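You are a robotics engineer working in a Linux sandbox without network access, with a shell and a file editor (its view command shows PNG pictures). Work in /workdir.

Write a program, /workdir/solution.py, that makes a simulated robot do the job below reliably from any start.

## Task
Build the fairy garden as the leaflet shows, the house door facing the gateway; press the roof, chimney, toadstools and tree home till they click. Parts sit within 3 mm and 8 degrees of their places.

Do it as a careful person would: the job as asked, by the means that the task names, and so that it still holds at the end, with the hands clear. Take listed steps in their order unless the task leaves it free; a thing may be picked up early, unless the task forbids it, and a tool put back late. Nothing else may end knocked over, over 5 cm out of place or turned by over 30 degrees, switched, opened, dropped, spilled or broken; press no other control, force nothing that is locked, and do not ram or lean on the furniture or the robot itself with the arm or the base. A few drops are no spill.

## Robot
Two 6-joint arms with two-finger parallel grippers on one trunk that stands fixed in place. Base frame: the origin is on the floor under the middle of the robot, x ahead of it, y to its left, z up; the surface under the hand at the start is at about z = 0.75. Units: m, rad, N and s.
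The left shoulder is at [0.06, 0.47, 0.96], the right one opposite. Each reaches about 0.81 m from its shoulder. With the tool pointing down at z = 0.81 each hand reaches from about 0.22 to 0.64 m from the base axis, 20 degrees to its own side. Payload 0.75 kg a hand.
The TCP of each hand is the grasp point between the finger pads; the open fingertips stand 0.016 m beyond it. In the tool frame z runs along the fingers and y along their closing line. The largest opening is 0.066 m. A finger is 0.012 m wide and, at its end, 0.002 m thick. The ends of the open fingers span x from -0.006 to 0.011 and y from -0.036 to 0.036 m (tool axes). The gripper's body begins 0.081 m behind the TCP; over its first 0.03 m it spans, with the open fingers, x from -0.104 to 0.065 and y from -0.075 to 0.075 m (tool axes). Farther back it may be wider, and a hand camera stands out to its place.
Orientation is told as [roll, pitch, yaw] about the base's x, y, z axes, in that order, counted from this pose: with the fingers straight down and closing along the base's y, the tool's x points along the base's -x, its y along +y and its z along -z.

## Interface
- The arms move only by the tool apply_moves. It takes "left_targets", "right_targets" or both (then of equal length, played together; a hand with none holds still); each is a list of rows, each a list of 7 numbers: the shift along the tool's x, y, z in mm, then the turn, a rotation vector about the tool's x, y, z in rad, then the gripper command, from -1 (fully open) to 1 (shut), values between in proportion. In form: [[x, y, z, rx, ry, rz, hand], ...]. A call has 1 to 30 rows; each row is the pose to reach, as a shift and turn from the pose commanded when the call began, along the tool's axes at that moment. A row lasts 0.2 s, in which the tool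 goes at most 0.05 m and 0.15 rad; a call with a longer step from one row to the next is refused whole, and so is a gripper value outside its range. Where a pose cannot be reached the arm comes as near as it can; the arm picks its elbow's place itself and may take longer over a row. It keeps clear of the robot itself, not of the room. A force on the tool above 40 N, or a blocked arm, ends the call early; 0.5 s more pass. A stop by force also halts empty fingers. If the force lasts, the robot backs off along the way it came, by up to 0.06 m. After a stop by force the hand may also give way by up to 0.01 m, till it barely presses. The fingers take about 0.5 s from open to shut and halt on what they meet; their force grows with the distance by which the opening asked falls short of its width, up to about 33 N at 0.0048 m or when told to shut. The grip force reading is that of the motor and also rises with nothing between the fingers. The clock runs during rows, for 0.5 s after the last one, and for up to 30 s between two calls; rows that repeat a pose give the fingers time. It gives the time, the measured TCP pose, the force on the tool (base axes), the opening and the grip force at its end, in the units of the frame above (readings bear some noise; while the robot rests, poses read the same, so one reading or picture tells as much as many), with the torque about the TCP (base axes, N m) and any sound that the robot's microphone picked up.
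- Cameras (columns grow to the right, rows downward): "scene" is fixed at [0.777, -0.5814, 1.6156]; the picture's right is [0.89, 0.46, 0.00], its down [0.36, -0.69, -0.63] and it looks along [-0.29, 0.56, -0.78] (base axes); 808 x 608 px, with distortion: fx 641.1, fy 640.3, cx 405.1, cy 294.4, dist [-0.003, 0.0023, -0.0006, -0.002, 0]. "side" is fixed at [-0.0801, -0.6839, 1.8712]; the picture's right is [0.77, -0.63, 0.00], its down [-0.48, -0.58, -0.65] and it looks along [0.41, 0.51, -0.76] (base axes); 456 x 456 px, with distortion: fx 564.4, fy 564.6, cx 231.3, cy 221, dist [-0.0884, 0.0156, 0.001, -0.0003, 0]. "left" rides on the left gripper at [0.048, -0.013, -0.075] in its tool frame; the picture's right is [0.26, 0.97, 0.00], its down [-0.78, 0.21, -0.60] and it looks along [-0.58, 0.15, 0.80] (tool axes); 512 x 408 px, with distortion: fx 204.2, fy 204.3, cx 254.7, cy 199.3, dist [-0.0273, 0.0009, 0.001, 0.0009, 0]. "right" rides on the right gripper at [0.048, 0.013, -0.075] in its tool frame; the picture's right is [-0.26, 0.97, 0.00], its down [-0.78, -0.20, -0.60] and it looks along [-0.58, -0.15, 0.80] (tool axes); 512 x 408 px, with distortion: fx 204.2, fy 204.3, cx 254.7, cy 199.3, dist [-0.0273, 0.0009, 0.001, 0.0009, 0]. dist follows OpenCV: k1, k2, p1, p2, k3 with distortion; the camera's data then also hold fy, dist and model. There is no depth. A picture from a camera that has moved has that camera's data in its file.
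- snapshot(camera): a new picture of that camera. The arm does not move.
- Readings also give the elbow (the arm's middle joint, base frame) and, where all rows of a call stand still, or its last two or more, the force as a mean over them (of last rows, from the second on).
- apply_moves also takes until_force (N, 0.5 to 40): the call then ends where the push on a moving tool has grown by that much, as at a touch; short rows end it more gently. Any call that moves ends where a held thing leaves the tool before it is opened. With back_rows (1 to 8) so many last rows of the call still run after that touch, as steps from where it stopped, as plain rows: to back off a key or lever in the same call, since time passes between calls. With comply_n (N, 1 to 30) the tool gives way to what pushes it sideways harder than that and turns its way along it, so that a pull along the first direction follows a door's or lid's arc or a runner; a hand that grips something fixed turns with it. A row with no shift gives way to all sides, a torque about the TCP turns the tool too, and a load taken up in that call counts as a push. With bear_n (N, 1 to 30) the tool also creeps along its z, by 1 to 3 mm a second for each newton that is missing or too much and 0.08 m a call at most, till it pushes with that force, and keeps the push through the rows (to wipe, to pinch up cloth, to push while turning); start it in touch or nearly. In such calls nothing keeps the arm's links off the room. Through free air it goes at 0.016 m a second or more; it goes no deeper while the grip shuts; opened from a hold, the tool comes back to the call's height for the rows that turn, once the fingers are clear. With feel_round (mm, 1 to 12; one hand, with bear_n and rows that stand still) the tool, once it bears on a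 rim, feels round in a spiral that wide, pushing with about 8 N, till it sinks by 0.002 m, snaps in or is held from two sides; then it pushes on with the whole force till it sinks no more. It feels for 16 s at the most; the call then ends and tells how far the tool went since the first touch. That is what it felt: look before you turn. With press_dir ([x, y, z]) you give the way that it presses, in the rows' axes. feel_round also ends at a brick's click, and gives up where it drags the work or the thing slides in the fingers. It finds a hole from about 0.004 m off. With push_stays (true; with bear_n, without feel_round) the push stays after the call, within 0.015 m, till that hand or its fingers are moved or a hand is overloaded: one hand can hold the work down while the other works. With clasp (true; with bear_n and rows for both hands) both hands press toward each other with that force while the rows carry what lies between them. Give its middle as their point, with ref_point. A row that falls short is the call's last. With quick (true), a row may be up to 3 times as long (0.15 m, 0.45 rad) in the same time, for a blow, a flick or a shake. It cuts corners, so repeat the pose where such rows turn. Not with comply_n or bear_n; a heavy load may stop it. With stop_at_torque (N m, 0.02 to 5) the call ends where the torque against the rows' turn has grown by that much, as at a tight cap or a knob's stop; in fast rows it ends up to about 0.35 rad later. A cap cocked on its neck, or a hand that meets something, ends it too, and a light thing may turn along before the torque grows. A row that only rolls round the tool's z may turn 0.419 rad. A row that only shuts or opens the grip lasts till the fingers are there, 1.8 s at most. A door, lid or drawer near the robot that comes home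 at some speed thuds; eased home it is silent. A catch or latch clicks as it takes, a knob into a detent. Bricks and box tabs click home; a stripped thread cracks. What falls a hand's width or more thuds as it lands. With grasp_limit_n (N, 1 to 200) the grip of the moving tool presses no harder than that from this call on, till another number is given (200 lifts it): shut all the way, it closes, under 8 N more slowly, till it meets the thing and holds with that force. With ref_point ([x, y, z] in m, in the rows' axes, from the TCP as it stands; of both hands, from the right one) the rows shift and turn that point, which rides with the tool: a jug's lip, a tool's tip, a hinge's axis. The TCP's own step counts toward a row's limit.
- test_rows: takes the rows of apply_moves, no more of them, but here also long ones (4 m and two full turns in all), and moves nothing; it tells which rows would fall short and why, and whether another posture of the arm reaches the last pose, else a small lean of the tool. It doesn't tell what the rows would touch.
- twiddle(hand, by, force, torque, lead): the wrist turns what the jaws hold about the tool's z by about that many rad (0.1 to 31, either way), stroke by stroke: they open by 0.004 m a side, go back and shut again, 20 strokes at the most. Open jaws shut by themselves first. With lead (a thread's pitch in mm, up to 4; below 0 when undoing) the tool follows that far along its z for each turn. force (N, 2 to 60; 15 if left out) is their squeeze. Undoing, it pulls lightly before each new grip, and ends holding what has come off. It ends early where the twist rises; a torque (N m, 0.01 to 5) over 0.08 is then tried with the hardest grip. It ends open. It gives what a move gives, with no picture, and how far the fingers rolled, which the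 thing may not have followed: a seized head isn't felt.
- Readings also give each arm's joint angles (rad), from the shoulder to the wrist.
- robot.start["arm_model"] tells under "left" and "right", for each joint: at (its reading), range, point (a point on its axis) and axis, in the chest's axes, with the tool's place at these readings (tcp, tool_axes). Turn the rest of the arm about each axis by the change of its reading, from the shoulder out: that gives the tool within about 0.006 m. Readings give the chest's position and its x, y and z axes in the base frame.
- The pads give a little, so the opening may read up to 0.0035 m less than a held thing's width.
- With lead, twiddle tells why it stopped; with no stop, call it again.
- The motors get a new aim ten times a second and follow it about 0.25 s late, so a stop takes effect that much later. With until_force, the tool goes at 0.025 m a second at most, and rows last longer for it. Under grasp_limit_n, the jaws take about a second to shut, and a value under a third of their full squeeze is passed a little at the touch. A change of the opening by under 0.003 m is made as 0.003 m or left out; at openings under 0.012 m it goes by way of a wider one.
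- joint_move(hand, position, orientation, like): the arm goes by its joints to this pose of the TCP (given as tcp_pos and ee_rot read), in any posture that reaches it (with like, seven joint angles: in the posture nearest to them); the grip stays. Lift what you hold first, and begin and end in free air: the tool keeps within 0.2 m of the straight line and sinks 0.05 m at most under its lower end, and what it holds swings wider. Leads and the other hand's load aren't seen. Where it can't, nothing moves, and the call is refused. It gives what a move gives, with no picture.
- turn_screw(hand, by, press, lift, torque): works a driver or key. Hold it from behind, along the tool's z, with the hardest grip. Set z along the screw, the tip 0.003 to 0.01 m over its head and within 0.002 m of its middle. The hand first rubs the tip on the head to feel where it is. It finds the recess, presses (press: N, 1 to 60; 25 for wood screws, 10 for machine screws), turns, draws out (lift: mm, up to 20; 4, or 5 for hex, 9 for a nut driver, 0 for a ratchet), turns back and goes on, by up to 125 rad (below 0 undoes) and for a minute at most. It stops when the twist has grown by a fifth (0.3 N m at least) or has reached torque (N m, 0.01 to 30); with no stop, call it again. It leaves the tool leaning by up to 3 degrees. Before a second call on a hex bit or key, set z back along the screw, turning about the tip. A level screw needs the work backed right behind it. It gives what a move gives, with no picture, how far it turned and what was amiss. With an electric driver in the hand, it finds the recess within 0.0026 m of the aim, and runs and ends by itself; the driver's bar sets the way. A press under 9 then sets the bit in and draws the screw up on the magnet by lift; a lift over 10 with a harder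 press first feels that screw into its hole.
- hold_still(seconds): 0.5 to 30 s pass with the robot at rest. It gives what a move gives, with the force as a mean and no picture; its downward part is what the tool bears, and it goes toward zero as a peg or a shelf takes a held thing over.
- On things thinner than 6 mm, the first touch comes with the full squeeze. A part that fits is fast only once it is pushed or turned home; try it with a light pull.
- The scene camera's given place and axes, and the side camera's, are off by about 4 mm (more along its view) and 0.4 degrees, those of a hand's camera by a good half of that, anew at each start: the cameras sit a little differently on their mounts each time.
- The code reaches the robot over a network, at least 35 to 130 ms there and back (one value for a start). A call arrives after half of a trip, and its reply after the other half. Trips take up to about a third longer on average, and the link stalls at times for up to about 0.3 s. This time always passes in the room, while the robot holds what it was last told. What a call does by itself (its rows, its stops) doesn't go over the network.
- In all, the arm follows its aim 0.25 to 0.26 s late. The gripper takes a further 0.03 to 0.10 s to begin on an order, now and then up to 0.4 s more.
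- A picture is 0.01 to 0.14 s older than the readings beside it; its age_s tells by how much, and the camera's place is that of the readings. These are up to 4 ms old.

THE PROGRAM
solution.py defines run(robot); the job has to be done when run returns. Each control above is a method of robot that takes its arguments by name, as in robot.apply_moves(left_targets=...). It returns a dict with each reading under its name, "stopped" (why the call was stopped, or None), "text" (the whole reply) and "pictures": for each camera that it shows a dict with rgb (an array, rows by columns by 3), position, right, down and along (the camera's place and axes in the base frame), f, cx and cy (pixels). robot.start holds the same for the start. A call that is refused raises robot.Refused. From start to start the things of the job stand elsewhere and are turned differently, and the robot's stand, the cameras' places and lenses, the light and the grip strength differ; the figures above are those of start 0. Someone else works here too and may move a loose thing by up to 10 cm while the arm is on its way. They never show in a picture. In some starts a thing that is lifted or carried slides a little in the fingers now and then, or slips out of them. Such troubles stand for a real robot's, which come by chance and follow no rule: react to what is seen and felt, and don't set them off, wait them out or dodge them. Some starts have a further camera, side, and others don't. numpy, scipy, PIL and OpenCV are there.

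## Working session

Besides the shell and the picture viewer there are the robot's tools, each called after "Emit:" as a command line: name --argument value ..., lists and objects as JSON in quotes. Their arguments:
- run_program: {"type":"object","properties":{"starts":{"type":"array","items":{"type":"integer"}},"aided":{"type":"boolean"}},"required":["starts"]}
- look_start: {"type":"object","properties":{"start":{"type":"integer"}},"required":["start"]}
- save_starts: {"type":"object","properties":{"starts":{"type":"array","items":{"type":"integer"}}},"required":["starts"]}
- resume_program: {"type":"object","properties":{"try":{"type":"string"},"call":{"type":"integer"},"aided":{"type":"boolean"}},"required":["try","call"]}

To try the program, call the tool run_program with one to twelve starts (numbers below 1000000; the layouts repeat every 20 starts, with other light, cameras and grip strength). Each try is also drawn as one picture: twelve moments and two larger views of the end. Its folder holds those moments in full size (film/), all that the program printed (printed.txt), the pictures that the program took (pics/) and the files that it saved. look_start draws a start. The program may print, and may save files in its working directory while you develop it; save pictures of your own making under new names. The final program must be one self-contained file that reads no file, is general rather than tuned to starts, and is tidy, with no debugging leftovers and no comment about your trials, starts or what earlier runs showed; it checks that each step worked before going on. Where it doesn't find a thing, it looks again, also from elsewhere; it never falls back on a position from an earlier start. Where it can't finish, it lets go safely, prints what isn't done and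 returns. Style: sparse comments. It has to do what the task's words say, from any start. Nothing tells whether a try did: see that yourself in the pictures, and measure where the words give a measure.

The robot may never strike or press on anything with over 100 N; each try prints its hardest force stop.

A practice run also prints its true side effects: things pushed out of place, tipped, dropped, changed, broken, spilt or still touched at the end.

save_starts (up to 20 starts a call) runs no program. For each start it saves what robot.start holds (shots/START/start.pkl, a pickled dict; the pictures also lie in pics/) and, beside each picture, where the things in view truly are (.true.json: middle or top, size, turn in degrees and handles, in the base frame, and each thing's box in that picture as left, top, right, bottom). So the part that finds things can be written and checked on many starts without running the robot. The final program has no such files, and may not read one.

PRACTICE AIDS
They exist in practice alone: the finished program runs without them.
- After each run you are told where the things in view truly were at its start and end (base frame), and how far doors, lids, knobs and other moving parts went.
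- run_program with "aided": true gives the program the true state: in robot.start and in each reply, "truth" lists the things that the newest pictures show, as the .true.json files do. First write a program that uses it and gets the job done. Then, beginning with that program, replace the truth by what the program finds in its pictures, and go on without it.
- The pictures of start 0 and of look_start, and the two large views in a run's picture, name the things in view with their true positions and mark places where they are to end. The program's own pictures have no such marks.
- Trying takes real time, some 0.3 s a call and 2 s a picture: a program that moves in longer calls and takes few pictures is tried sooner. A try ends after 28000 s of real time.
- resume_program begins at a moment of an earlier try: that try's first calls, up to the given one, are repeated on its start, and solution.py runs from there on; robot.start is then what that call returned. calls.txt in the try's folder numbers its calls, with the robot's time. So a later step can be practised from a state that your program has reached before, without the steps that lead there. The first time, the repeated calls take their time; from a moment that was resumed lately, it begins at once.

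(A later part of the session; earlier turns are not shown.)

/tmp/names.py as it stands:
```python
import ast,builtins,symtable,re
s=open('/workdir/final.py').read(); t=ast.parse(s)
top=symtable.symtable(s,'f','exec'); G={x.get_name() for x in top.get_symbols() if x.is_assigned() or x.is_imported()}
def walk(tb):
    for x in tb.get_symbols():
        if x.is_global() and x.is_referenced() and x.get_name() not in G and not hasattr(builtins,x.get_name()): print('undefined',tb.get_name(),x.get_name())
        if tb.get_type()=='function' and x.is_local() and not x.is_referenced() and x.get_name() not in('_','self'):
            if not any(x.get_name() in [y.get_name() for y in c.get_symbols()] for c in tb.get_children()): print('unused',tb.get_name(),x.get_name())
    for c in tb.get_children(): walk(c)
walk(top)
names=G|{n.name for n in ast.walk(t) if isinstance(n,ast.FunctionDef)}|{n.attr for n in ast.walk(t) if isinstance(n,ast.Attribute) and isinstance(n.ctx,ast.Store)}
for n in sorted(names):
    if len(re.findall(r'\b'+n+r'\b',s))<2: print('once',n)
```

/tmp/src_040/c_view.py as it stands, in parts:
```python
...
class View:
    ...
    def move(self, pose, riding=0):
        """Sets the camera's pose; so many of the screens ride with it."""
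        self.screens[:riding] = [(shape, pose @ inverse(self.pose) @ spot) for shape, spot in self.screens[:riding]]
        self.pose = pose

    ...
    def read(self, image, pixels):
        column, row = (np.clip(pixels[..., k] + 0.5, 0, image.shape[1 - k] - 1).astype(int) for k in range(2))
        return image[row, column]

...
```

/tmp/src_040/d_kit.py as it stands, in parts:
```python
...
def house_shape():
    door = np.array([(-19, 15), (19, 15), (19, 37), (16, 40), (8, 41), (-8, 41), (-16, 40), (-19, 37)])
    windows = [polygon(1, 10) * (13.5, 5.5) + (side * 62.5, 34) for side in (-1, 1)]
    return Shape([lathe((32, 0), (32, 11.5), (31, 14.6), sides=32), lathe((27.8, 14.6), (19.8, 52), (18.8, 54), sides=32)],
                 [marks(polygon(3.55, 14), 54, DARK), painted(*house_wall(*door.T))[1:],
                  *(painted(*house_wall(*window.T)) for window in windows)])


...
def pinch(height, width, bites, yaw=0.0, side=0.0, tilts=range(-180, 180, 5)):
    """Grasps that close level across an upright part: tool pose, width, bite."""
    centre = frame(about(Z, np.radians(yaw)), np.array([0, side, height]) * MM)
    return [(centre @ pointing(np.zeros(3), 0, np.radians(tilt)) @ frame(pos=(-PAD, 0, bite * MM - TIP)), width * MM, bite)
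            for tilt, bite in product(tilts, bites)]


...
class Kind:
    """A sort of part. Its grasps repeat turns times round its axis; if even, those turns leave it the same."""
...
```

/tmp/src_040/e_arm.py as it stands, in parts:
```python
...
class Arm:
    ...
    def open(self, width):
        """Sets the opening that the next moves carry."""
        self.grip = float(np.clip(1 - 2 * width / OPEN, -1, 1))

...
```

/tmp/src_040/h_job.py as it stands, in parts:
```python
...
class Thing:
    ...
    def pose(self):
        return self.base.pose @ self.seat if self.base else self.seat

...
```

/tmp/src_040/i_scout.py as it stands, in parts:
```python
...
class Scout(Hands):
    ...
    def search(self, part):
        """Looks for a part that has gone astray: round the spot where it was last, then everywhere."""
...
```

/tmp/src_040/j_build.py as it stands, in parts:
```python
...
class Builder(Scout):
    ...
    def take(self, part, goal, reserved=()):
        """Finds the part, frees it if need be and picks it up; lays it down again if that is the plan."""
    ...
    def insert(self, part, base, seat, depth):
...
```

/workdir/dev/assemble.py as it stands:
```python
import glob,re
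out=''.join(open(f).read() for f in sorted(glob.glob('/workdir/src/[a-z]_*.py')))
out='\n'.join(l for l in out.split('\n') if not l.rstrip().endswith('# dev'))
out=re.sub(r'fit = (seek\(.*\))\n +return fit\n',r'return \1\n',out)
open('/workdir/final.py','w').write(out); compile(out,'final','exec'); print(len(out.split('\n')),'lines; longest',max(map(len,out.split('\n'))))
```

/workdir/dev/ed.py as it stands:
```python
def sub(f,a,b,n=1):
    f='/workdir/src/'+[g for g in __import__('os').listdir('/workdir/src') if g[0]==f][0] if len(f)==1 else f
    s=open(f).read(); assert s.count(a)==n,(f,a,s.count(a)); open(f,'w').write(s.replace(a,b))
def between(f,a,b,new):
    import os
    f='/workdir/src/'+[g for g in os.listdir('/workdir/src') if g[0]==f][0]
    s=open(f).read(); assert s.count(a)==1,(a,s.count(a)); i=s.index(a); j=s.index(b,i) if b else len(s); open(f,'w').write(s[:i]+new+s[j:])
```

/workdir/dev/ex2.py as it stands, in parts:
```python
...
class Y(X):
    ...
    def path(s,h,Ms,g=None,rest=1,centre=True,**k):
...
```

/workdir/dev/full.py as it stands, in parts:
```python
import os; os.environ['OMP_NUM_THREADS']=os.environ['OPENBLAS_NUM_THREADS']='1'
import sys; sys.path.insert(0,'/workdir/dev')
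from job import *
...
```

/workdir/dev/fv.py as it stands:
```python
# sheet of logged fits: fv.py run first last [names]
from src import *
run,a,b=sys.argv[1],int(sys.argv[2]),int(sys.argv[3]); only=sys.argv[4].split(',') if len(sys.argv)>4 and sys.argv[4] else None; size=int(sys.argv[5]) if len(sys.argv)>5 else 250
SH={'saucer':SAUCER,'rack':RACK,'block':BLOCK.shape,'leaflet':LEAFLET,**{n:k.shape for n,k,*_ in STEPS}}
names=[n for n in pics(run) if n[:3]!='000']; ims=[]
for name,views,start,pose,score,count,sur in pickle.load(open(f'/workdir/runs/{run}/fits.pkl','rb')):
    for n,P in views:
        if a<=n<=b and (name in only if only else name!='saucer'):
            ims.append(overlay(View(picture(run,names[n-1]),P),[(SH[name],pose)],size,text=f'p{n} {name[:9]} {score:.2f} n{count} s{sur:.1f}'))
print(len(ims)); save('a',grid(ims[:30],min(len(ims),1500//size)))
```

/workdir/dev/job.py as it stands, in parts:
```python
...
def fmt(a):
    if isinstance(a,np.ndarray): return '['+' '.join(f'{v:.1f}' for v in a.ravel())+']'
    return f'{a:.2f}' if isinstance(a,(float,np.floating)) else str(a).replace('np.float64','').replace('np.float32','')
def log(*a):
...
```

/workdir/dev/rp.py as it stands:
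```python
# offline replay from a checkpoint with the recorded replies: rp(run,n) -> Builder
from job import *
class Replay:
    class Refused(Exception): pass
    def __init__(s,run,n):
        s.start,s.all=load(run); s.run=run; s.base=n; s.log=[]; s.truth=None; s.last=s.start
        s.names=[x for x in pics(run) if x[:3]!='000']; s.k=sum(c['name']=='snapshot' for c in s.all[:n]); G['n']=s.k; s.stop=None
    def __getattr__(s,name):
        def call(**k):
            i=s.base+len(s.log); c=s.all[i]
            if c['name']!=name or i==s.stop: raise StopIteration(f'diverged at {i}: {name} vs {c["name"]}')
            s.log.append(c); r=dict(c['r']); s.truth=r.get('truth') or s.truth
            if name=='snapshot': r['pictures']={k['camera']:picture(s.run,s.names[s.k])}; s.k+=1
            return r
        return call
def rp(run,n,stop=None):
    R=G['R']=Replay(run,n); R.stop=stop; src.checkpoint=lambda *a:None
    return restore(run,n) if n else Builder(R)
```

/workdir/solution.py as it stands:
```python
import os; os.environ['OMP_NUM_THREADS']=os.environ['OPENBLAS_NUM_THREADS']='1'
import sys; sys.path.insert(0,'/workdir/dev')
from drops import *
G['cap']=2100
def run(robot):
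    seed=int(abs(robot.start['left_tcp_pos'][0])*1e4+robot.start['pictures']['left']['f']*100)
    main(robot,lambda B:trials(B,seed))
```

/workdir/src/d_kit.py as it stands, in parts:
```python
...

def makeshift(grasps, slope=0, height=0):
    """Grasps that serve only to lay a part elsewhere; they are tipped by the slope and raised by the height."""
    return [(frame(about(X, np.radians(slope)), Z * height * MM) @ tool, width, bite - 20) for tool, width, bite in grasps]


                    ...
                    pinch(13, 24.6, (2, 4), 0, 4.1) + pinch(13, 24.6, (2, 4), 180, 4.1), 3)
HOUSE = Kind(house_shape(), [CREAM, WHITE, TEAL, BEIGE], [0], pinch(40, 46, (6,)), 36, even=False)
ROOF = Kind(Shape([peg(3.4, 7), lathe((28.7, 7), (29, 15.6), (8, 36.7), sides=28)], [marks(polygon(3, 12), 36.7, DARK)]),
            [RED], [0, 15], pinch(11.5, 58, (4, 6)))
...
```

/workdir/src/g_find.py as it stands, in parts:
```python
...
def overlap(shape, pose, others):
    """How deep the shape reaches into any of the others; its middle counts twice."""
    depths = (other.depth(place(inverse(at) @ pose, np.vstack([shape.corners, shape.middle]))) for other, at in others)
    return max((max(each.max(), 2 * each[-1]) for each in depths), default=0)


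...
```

```bash
cd /workdir; cat > /tmp/t.py <<'EOF'
import glob,re,sys
import numpy as np
for part in ('house','roof'):
    rows=[]
    for f in sorted(glob.glob('/workdir/runs/0[34]*/dev.txt')):
        run=f.split('/')[3]
        if run[:3] not in('033','034','035','037','038','039','040'): continue
        L=open(f).read().split('\n')
        for i,l in enumerate(L):
            m=re.search(r'pick '+part+r' (\w+) tilt ([\d.]+) off \[(.*)\] width ([\d.]+)',l)
            if m:
                out='ok'
                for l2 in L[i+1:]:
                    if 'MISHAP' in l2: out=l2.split('MISHAP ')[1][:52]+' +%d'%(int(l2.split()[0])-int(l.split()[0])); break
                    if ' put ' in l2 or '  left ' in l2: break
                rows.append((float(m[2]),float(m[4]),m[3],out,run))
    print(part,len(rows),'width pct',np.percentile([r[1] for r in rows],(0,5,25,50,75,95,100)))
    for lo,hi in ((0,10),(10,20),(20,28),(28,33),(33,60)):
        R=[r for r in rows if lo<=r[0]<hi]; print(' tilt',lo,hi,len(R),'mean width %.1f'%np.mean([r[1] for r in R] or [0]))
        for r in R:
            if r[3]!='ok' and 'purpose' not in r[3]: print('     ',r)
EOF
python /tmp/t.py; awk '$1>=621 && $1<=640' runs/040_start190/dev.txt | grep "study\|rummage" | cut -c1-170; cd dev; python fv.py 040_start190 141 150 "tall stalk" 300
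```

```text
house 93 width pct [43.3  45.26 45.9  46.6  47.3  48.1  48.9 ]
 tilt 0 10 27 mean width 47.0
      (4.78, 48.3, '1.5 -0.7 3.1 1.7 3.5 9.6', "the house isn't between the fingers +3", '040_start184')
 tilt 10 20 24 mean width 46.6
 tilt 20 28 16 mean width 46.3
 tilt 28 33 7 mean width 47.6
      (31.17, 48.5, '0.9 0.1 1.3 1.9 0.6 0.0', "the house isn't between the fingers +3", '037_start149')
      (30.41, 48.9, '-0.6 0.6 1.8 -0.1 7.8 -2.0', "the house isn't between the fingers +3", '040_start189')
 tilt 33 60 19 mean width 45.9
      (39.76, 44.2, '-0.7 0.0 -0.2 -4.4 4.7 -4.5', 'stopped in row 18 (right hand): the held thing left  +2', '037_start147')
      (36.03, 46.6, '-0.1 0.4 2.0 8.3 2.8 -3.7', 'stopped in row 3 (right hand): the held thing left t +7', '038_start162')
      (34.6, 47.3, '1.2 -0.5 1.3 3.4 8.7 -5.0', 'stopped in row 6 (right hand): the held thing left t +1', '040_start182')
      (47.32, 47.1, '1.5 0.5 1.7 6.8 -4.0 8.2', 'stopped in row 4 (right hand): the held thing left t +2', '040_start182')
      (35.26, 45.2, '-3.1 0.6 0.8 -0.4 0.2 -2.4', 'stopped in row 5 (right hand): the held thing left t +1', '040_start185')
roof 76 width pct [56.1   56.275 56.4   56.5   56.6   56.9   57.   ]
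 tilt 0 10 13 mean width 56.5
      (9.7, 56.4, '0.2 -0.3 0.7 8.0 3.8 -6.5', 'stopped in row 5 (right hand): the held thing left t +2', '037_start155')
 tilt 10 20 12 mean width 56.6
      (15.0, 56.6, '-0.3 -1.2 -0.5 -3.2 -1.0 10.1', 'the roof has slipped in the fingers +40', '037_start155')
      (15.09, 56.6, '-0.5 1.2 0.8 0.7 -2.7 -3.9', 'stopped in row 5 (right hand): the held thing left t +2', '038_start160')
 tilt 20 28 34 mean width 56.5
      (20.79, 56.1, '-1.3 -2.2 0.1 3.5 1.5 -7.3', "the roof doesn't go in +125", '034_start112')
 tilt 28 33 11 mean width 56.6
      (28.72, 56.6, '1.3 -0.5 2.1 5.0 1.3 -5.0', 'stopped in row 2 (right hand): the held thing left t +37', '037_start149')
      (30.99, 56.9, '-1.2 0.2 0.9 4.7 2.7 -4.6', 'stopped in row 5 (right hand): the held thing left t +2', '038_start168')
 tilt 33 60 6 mean width 56.5
 623 p141 study tall stalk 0.69/2 0.38/113 0.34/48 0.17/92
 625 p142 study tall stalk 0.98/2 0.33/21 0.24/121
 627 p143 study tall stalk 0.85/0 0.76/24 0.76/24 0.43/82
 629 p144 study tall stalk 0.73/4 0.44/99 0.43/29
 629 p144 rummage tall stalk 0.87 [679.7 271.9 762.0] 69.81 0.56 [630.5 399.9 747.0] 89.34 0.52 [632.6 378.1 761.2] 83.68
 631 p145 study tall stalk 1.01/2 0.66/5 0.33/43
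 633 p146 study tall stalk 0.64/2 0.45/31
 635 p147 study tall stalk 0.91/3 0.48/47 0.33/74
 637 p148 study tall stalk 0.32/18
 637 p148 rummage tall stalk 0.65 [682.3 279.7 764.6] 47.15 0.54 [553.4 394.0 774.1] 34.43 0.50 [574.0 63.2 768.3] 53.35
9
```

View /workdir/v/a.png

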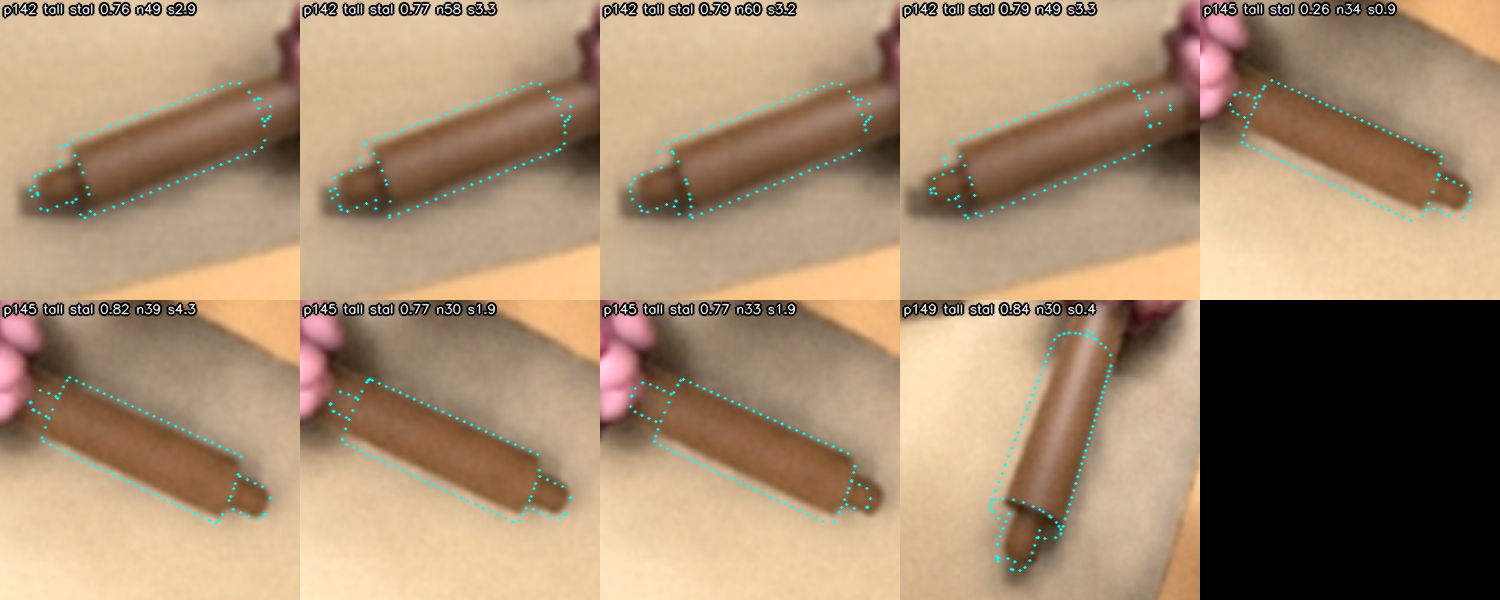

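```bash
cd /workdir/dev; export OMP_NUM_THREADS=1; cat > /tmp/e6.py <<'EOF'
import sys; sys.path.insert(0,'/workdir/dev')
from ed import *
sub('g','its middle counts twice."""','its middle counts fivefold."""')
sub('g','max(each.max(), 2 * each[-1])','max(each.max(), 5 * each[-1])')
sub('d','''HOUSE = Kind(house_shape(), [CREAM, WHITE, TEAL, BEIGE], [0], pinch(40, 46, (6,)), 36, even=False)
''','''HOUSE = Kind(house_shape(), [CREAM, WHITE, TEAL, BEIGE], [0], steep_rather(pinch(40, 47, (6,)), 32), 36, even=False)
''')
sub('d','''def makeshift(''','''def steep_rather(grasps, tilt):
    """Grasps tilted by more than this count as shallow: a tapered wall holds poorly on a finger's corner."""
    return [(tool, width, bite - 16 * (-tool[2, 2] < np.cos(np.radians(tilt)))) for tool, width, bite in grasps]


def makeshift(''')
EOF
python /tmp/e6.py; cat > /tmp/t.py <<'EOF'
import sys,glob; sys.path.insert(0,'/workdir/dev')
from rp import *
import re,io,contextlib
for d in sorted(glob.glob('/workdir/runs/040_*')+glob.glob('/workdir/runs/039_*')):
    run=d.split('/')[-1]; T=open(d+'/dev.txt').read()
    m=re.search(r'(\d+) p\d+ +===== house.*?pick house (\w+) tilt ([\d.]+)',T,re.S)
    if float(m[3])<30: continue
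    B=rp(run,int(m[1])); old=B.pick
    class S(Exception): pass
    def pick(part,move): raise S((move.hand,round(move.cost,2),round(np.degrees(np.arccos(-move.grasp[2,2]))),bool(move.spots)))
    B.pick=pick
    try:
        with contextlib.redirect_stdout(io.StringIO()): B.take(B.named['house'],B.saucer.pose@STEPS[3][3])
    except (S,StopIteration) as e: print(run,m[2],m[3],(B.named['house'].middle/MM).round(),'->',e)
EOF
python /tmp/t.py 2>&1 | sed 's/np.float64//g'
```

```text
039_start169 right 30.59 [ 470. -400.  778.] -> ('right', (0.64), 30, False)
039_start171 right 38.84 [ 715. -202.  776.] -> ('right', (2.63), 40, False)
039_start175 right 39.60 [ 737. -255.  777.] -> ('right', (2.69), 40, True)
040_start182 right 34.60 [ 384. -375.  775.] -> ('right', (0.84), 30, False)
040_start185 right 35.26 [ 711. -308.  775.] -> ('right', (0.94), 30, False)
040_start187 right 39.69 [ 734. -239.  776.] -> ('right', (2.8), 40, True)
040_start189 right 30.41 [ 475. -398.  777.] -> ('right', (0.64), 30, False)
040_start190 right 34.42 [ 634. -310.  775.] -> ('right', (0.95), 30, False)
040_start191 right 38.82 [ 714. -200.  775.] -> ('right', (2.62), 40, False)
```

```bash
cd /workdir; sed -n '/===== orange cap/,/===== flower/p' runs/040_start185/dev.txt | grep -v "  risk\|  ends\|  in \[\|  at " | cut -c1-150 | sed -n '1,12p;' ; echo ...; sed -n '/===== orange cap/,/===== flower/p' runs/040_start185/dev.txt | grep  "study\|rummage\|DROP\|MISHAP\|pick\|passing\|in hand" | cut -c1-140 | sed -n '1,60p'
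```

```text
 689 p151 ===== orange cap clock 1039.80 cpu 135
 692 p152 study orange cap 1.27/1
 692 p152 direct orange cap right 0.00 left 54.2 0.2 right 0.0 0.0
 694 p153   aim 0.76 [-0.3 0.4 -1.3]
 705 p153 pick orange cap right tilt 0.14 off [0.0 1.3 0.6 0.6 4.0 -4.5] width 28.70 29.60
 709 p153 DROP orange cap [386.0 -72.1 841.3]
 709 p153 MISHAP dropped on purpose
 722 p157 rummage orange cap 1.30 [399.7 -82.1 796.0] 34.37 0.83 [400.6 367.6 787.5] 76.60 0.76 [402.2 432.2 762.6] 80.40
 724 p158 study orange cap 0.61/98 0.59/63 0.24/41
 726 p159 study orange cap 0.61/99 0.37/42
 728 p160 study orange cap 0.06/39
 730 p161 study orange cap 0.60/63 0.50/102 0.42/42
...
 692 p152 study orange cap 1.27/1
 705 p153 pick orange cap right tilt 0.14 off [0.0 1.3 0.6 0.6 4.0 -4.5] width 28.70 29.60
 709 p153 DROP orange cap [386.0 -72.1 841.3]
 709 p153 MISHAP dropped on purpose
 722 p157 rummage orange cap 1.30 [399.7 -82.1 796.0] 34.37 0.83 [400.6 367.6 787.5] 76.60 0.76 [402.2 432.2 762.6] 80.40
 724 p158 study orange cap 0.61/98 0.59/63 0.24/41
 726 p159 study orange cap 0.61/99 0.37/42
 728 p160 study orange cap 0.06/39
 730 p161 study orange cap 0.60/63 0.50/102 0.42/42
 730 p161 rummage orange cap 1.37 [400.7 -82.8 796.2] 22.88 0.69 [268.1 175.6 764.6] 34.72 0.64 [340.7 177.8 757.3] 157.35
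 732 p162 study orange cap 0.60/61 0.24/42
 734 p163 study orange cap 0.60/110 0.24/42
 736 p164 study orange cap 0.07/39
 738 p165 study orange cap 0.60/62 0.59/101 0.40/43
 738 p165 rummage orange cap 1.33 [400.6 -82.8 795.2] 21.21 0.69 [356.8 107.8 786.2] 163.28 0.66 [340.3 188.3 766.5] 35.57
 751 p166 pick orange cap right tilt 3.82 off [1.0 0.8 0.6 -2.7 0.5 1.5] width 28.70 29.60
 756 p168   in hand 0.61 [-0.3 -1.0 2.7 2.2 3.1 -1.2] [-0.1 -0.0 -0.3]
 756 p168 MISHAP the orange cap has slipped in the fingers
 774 p169 study orange cap 1.53/4 1.37/1
 787 p170 pick orange cap right tilt 0.24 off [1.3 -0.1 0.3 -2.1 3.9 -1.7] width 28.70 29.60
 792 p172   in hand 0.78 [1.7 -0.8 -4.0 1.5 1.0 0.3] [-0.0 -0.1 -0.5]
 798 p174   in hand 0.78 [0.5 -0.7 -2.1 0.4 -1.3 0.2] [0.2 0.2 -0.4]
 811 p176   in hand 0.55 [-1.1 -1.1 -0.8 1.7 1.6 -0.2] [0.0 0.1 -0.2]
 811 p176 MISHAP the orange cap has slipped in the fingers
 828 p177 study orange cap 1.20/4
 841 p178 pick orange cap right tilt 0.42 off [-0.4 -0.2 -0.2 2.3 -5.0 -0.4] width 28.70 29.60
 846 p180   in hand 0.78 [0.7 -0.7 -4.2 2.3 -1.3 0.4] [-0.0 -0.0 -0.5]
 853 p182   in hand 0.79 [1.1 -0.6 -1.8 0.1 -2.2 -0.0] [0.2 0.0 -0.1]
 865 p184   in hand 0.70 [0.3 -0.7 -1.1 0.5 0.7 0.1] [-0.1 0.1 -0.5]
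 879 p186   in hand 0.70 [0.1 -0.8 -1.4 0.9 1.9 0.2] [0.3 0.1 -0.3]
 892 p188   in hand 0.71 [0.0 -0.7 -1.0 1.0 2.4 0.2] [0.0 -0.1 -0.5]
 905 p190   in hand 0.55 [0.5 0.1 -1.4 0.1 0.2 0.1] [-0.3 -0.0 0.4]
 905 p190 MISHAP the orange cap has slipped in the fingers
 922 p191 study orange cap 1.37/10 1.36/8
 922 p191   passing right 0.40 [536.5 32.2 878.2]
 935 p192 pick orange cap right tilt 26.52 off [0.3 -1.6 2.1 2.0 -4.4 2.0] width 28.70 29.60
 951 p194 pick orange cap left tilt 75.09 off [-0.1 1.1 0.6 -2.5 -3.3 4.8] width 28.70 29.60
 960 p196   in hand 0.80 [-0.1 -0.9 2.1 1.0 1.6 0.6] [-0.2 0.2 -0.2]
 968 p198   in hand 0.81 [1.0 -0.5 1.8 0.4 2.3 0.3] [-0.2 0.3 -0.2]
 982 p200   in hand 0.80 [1.3 -0.5 1.9 0.5 2.6 0.2] [-0.1 0.2 -0.2]
 996 p202   in hand 0.81 [1.0 -0.5 1.8 0.4 2.4 0.4] [-0.2 0.1 -0.3]
1008 p204   in hand 0.79 [0.6 -0.4 1.8 0.4 2.3 0.2] [-0.1 0.1 -0.2]
1021 p206   in hand 0.80 [0.2 -0.5 1.8 0.6 0.1 0.2] [-0.1 0.2 -0.1]
1035 p208   in hand 0.84 [0.5 -0.4 2.0 0.4 -0.3 0.2] [-0.2 0.3 -0.3]
1049 p210   in hand 0.84 [0.6 -0.2 1.8 0.2 2.2 -0.0] [-0.2 0.2 -0.2]
1062 p212   in hand 0.83 [0.7 -0.3 2.0 0.2 2.8 0.2] [-0.0 0.1 0.0]
1076 p214   in hand 0.76 [1.2 0.1 1.4 -0.3 2.0 -0.3] [0.0 0.2 0.1]
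1091 p216   in hand 0.82 [0.8 -0.3 2.0 0.2 2.5 0.1] [-0.1 0.4 -0.0]
1106 p218   in hand 0.81 [1.0 -0.2 1.5 0.1 2.7 -0.1] [-0.1 0.5 -0.0]
1119 p220   in hand 0.81 [1.3 -0.2 1.9 0.1 2.8 0.0] [-0.1 0.5 0.0]
1133 p222   in hand 0.81 [0.9 -0.3 2.0 0.2 3.1 0.2] [-0.1 0.3 -0.1]
1138 p222 MISHAP the orange cap doesn't go in
1156 p223 study orange cap 1.41/1 1.41/1
1169 p224 pick orange cap left tilt 29.98 off [0.9 -0.3 -0.0 -4.7 4.1 2.8] width 28.70 29.60
1175 p226   in hand 0.82 [-2.2 -0.7 2.9 0.1 5.1 0.3] [0.2 0.1 0.5]
1182 p228   in hand 0.84 [-1.2 -0.6 1.9 0.5 3.7 0.4] [0.2 0.1 0.4]
1196 p230   in hand 0.84 [0.5 -0.8 -1.6 1.2 -3.6 1.1] [0.0 0.2 0.2]
1211 p232   in hand 0.82 [1.1 -1.1 -2.1 1.6 -5.5 1.3] [-0.1 0.3 -0.1]
```

```bash
cd /workdir && export OMP_NUM_THREADS=1 && python dev/assemble.py && python /tmp/names.py | grep -v unused; cp final.py solution.py; wc -l solution.py; python -c "import ast;ast.parse(open('solution.py').read())"; cp final.py /tmp/final_041.py; cp -r src /tmp/src_041; head -60 solution.py
```

```text
2485 lines; longest 130
2484 solution.py
"""Builds the fairy garden: finds the parts, pulls the saucer within reach and fits them in the leaflet's order."""
import re
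from contextlib import suppress
from copy import copy
from functools import cached_property
from itertools import product

import cv2
import numpy as np
from scipy.optimize import least_squares
from scipy.spatial import ConvexHull, cKDTree
from scipy.spatial.transform import Rotation

MM = 0.001
TABLE = 0.75
HANDS = ("left", "right")
X, Y, Z = np.eye(3)


# ---------------------------------------------------------------- poses

def frame(rot=None, pos=(0, 0, 0)):
    rot, pos = np.eye(3) if rot is None else rot, np.asarray(pos, float)
    out = np.zeros(np.broadcast_shapes(rot.shape[:-2], pos.shape[:-1]) + (4, 4))
    out[..., :3, :3], out[..., :3, 3], out[..., 3, 3] = rot, pos, 1
    return out


def about(axis, angle):
    cross = np.cross(np.eye(3), axis)
    angle = np.asarray(angle, float)[..., None, None]
    return np.eye(3) + np.sin(angle) * cross + (1 - np.cos(angle)) * (cross @ cross)


def turn(vector):
    return Rotation.from_rotvec(vector).as_matrix()


def rotvec(rot):
    return Rotation.from_matrix(rot).as_rotvec()


def inverse(pose):
    rot = np.swapaxes(pose[..., :3, :3], -1, -2)
    return frame(rot, -(rot @ pose[..., :3, 3:])[..., 0])


def place(pose, points):
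    return points @ np.swapaxes(pose[..., :3, :3], -1, -2) + pose[..., None, :3, 3]


def shifted(pose, by):
    return frame(pose[..., :3, :3], pose[..., :3, 3] + by)


def twisted(pose, twist):
    return frame(turn(twist[3:]) @ pose[:3, :3], pose[:3, 3] + twist[:3])


def gap(pose, other):
```

```bash
cd /workdir; grep -n "open(\|truth\|pickle\|np.load\|imwrite\|savez\|# dev" solution.py; grep -n "#" solution.py | wc -l; cat dev/ends.py; cat dev/e036.txt | head -5; cat dev/endpics.py
```

```text
867:    def open(self, width):
873:        self.open(width)
1547:                    arm.open(OPEN)
1636:        arm.open(OPEN)
2037:        arm.open(best[2])
27
"""rows: start, then x y z yaw (mm, deg) of saucer house round square three pot f f f gate roof chimney tall red short orange"""
import sys,numpy as np
sys.path.insert(0,'/workdir'); import final as F
names='saucer house round square three pot f f f gate roof chimney tall red short orange'.split()
P={'saucer':np.eye(4)}
for n,k,b,seat,*_ in F.STEPS: P[n]=P[b]@seat
key={'house':'house','round':'round stone','square':'square stone','three':'three-sided stone','pot':'flower pot','gate':'gateway','roof':'roof','chimney':'chimney','tall':'tall stalk','red':'red cap','short':'short stalk','orange':'orange cap'}
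H=dict(house=798,round=779,square=779,three=779,pot=790,f=790,gate=808,roof=837,chimney=861,tall=799,red=830,short=790,orange=811)
w=lambda a,p:(a+p/2)%p-p/2
for line in open(sys.argv[1]):
    if not line.strip(): continue
    v=np.array(line.replace(';',' ').split(),float); s,v=int(v[0]),v[1:].reshape(16,4); a=np.radians(v[0,3]); R=np.array([[np.cos(a),np.sin(a)],[-np.sin(a),np.cos(a)]])
    worst=(0,''); dz=0; yaws=[]; used=set()
    for n,r in zip(names[1:],v[1:]):
        xy=R@(r[:2]-v[0,:2]); k=key.get(n) or min((f'fence {i}' for i in (1,2,3)),key=lambda k:np.linalg.norm(P[k][:2,3]*1e3-xy)); used.add(k)
        goal=P[k][:2,3]*1e3; dy=r[3]-v[0,3]-np.degrees(F.heading(P[k][:3,0]))*(n!='house')
        if n=='three':
            b=np.radians(r[3]-v[0,3]); corners=F.THREE_STONE.shape.corners[:,:2]*1e3; c=(corners.min(0)+corners.max(0))/2
            xy=xy-np.array([[np.cos(b),-np.sin(b)],[np.sin(b),np.cos(b)]])@c
        worst=max(worst,(np.linalg.norm(xy-goal),n)); dz=max(dz,abs(r[2]-H[n]))
        p=dict(house=360,square=90,three=120,f=180,gate=360).get(n)
        if p: yaws.append(f'{n} {w(dy,p):+.0f}')
    print(s,f'parts {len(used)} worst xy {worst[0]:.1f} ({worst[1]}) dz {dz:.0f} |',' '.join(yaws))
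133 378 36 767 -97;440 54 798 -93;383 60 779 -163;347 62 779 -97;317 43 779 -97;346 -6 790 -38;296 -22 790 125;344 -59 790 -20;320 118 790 35;282 45 808 -98;440 54 837 41;440 54 861 -169;443 -14 799 0;443 -14 830 0;400 -49 790 0;400 -49 811 0
134 364 15 767 -91;422 39 798 -83;366 40 779 -31;330 38 779 -89;295 19 779 30;335 -30 790 136;287 -51 790 -49;339 -83 790 -15;298 92 790 -139;267 15 808 -91;422 39 837 0;422 39 861 0;433 -29 799 0;433 -29 830 0;394 -68 790 0;394 -68 811 0
135 352 7 767 -87;409 34 798 -84;353 32 779 0;317 27 779 2;290 4 779 -87;327 -40 790 38;280 -64 790 -45;334 -92 790 -11;281 78 790 -135;255 1 808 -87;409 34 837 0;409 34 861 0;424 -32 799 0;424 -32 830 0;388 -73 790 0;388 -73 811 0
136 356 31 767 -89;415 57 798 -85;358 56 779 -85;322 52 779 -89;289 27 779 150;329 -14 790 35;282 -37 790 133;335 -67 790 167;288 106 790 -137;259 29 808 -90;415 57 837 0;415 57 861 0;427 -10 799 0;427 -10 830 0;389 -50 790 0;389 -50 811 0
137 352 10 767 -179;378 -48 798 -175;377 8 779 -72;374 45 779 -179;351 71 779 -179;306 36 790 156;283 84 790 -137;253 31 790 -102;426 79 790 -47;348 107 808 -178;378 -48 837 0;378 -48 861 0;312 -61 799 0;312 -61 830 0;271 -24 790 0;271 -24 811 0
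import sys,glob,cv2,numpy as np
run=sys.argv[1]; tiles=[]
for d in sorted(glob.glob(f'/workdir/runs/{run}_*')):
    im=cv2.imread(sorted(glob.glob(d+'/film/*.png'))[-1]); h=cv2.cvtColor(im,cv2.COLOR_BGR2HSV)
    m=((h[...,0]>32)&(h[...,0]<60)&(h[...,1]>90)&(h[...,2]>50)).astype(np.float32); m=cv2.blur(m,(91,91)); y,x=np.unravel_index(m.argmax(),m.shape)
    r=int(im.shape[1]*0.105); t=cv2.resize(im[max(y-r-10,0):y+r-10,max(x-r+5,0):x+r+5],(400,400),interpolation=cv2.INTER_CUBIC); cv2.putText(t,d[-3:],(5,25),0,0.8,(255,255,0),2); tiles.append(t)
while len(tiles)%4: tiles.append(0*tiles[0])
cv2.imwrite('/workdir/v/a.png',np.vstack([np.hstack(tiles[i:i+4]) for i in range(0,len(tiles),4)]))
```

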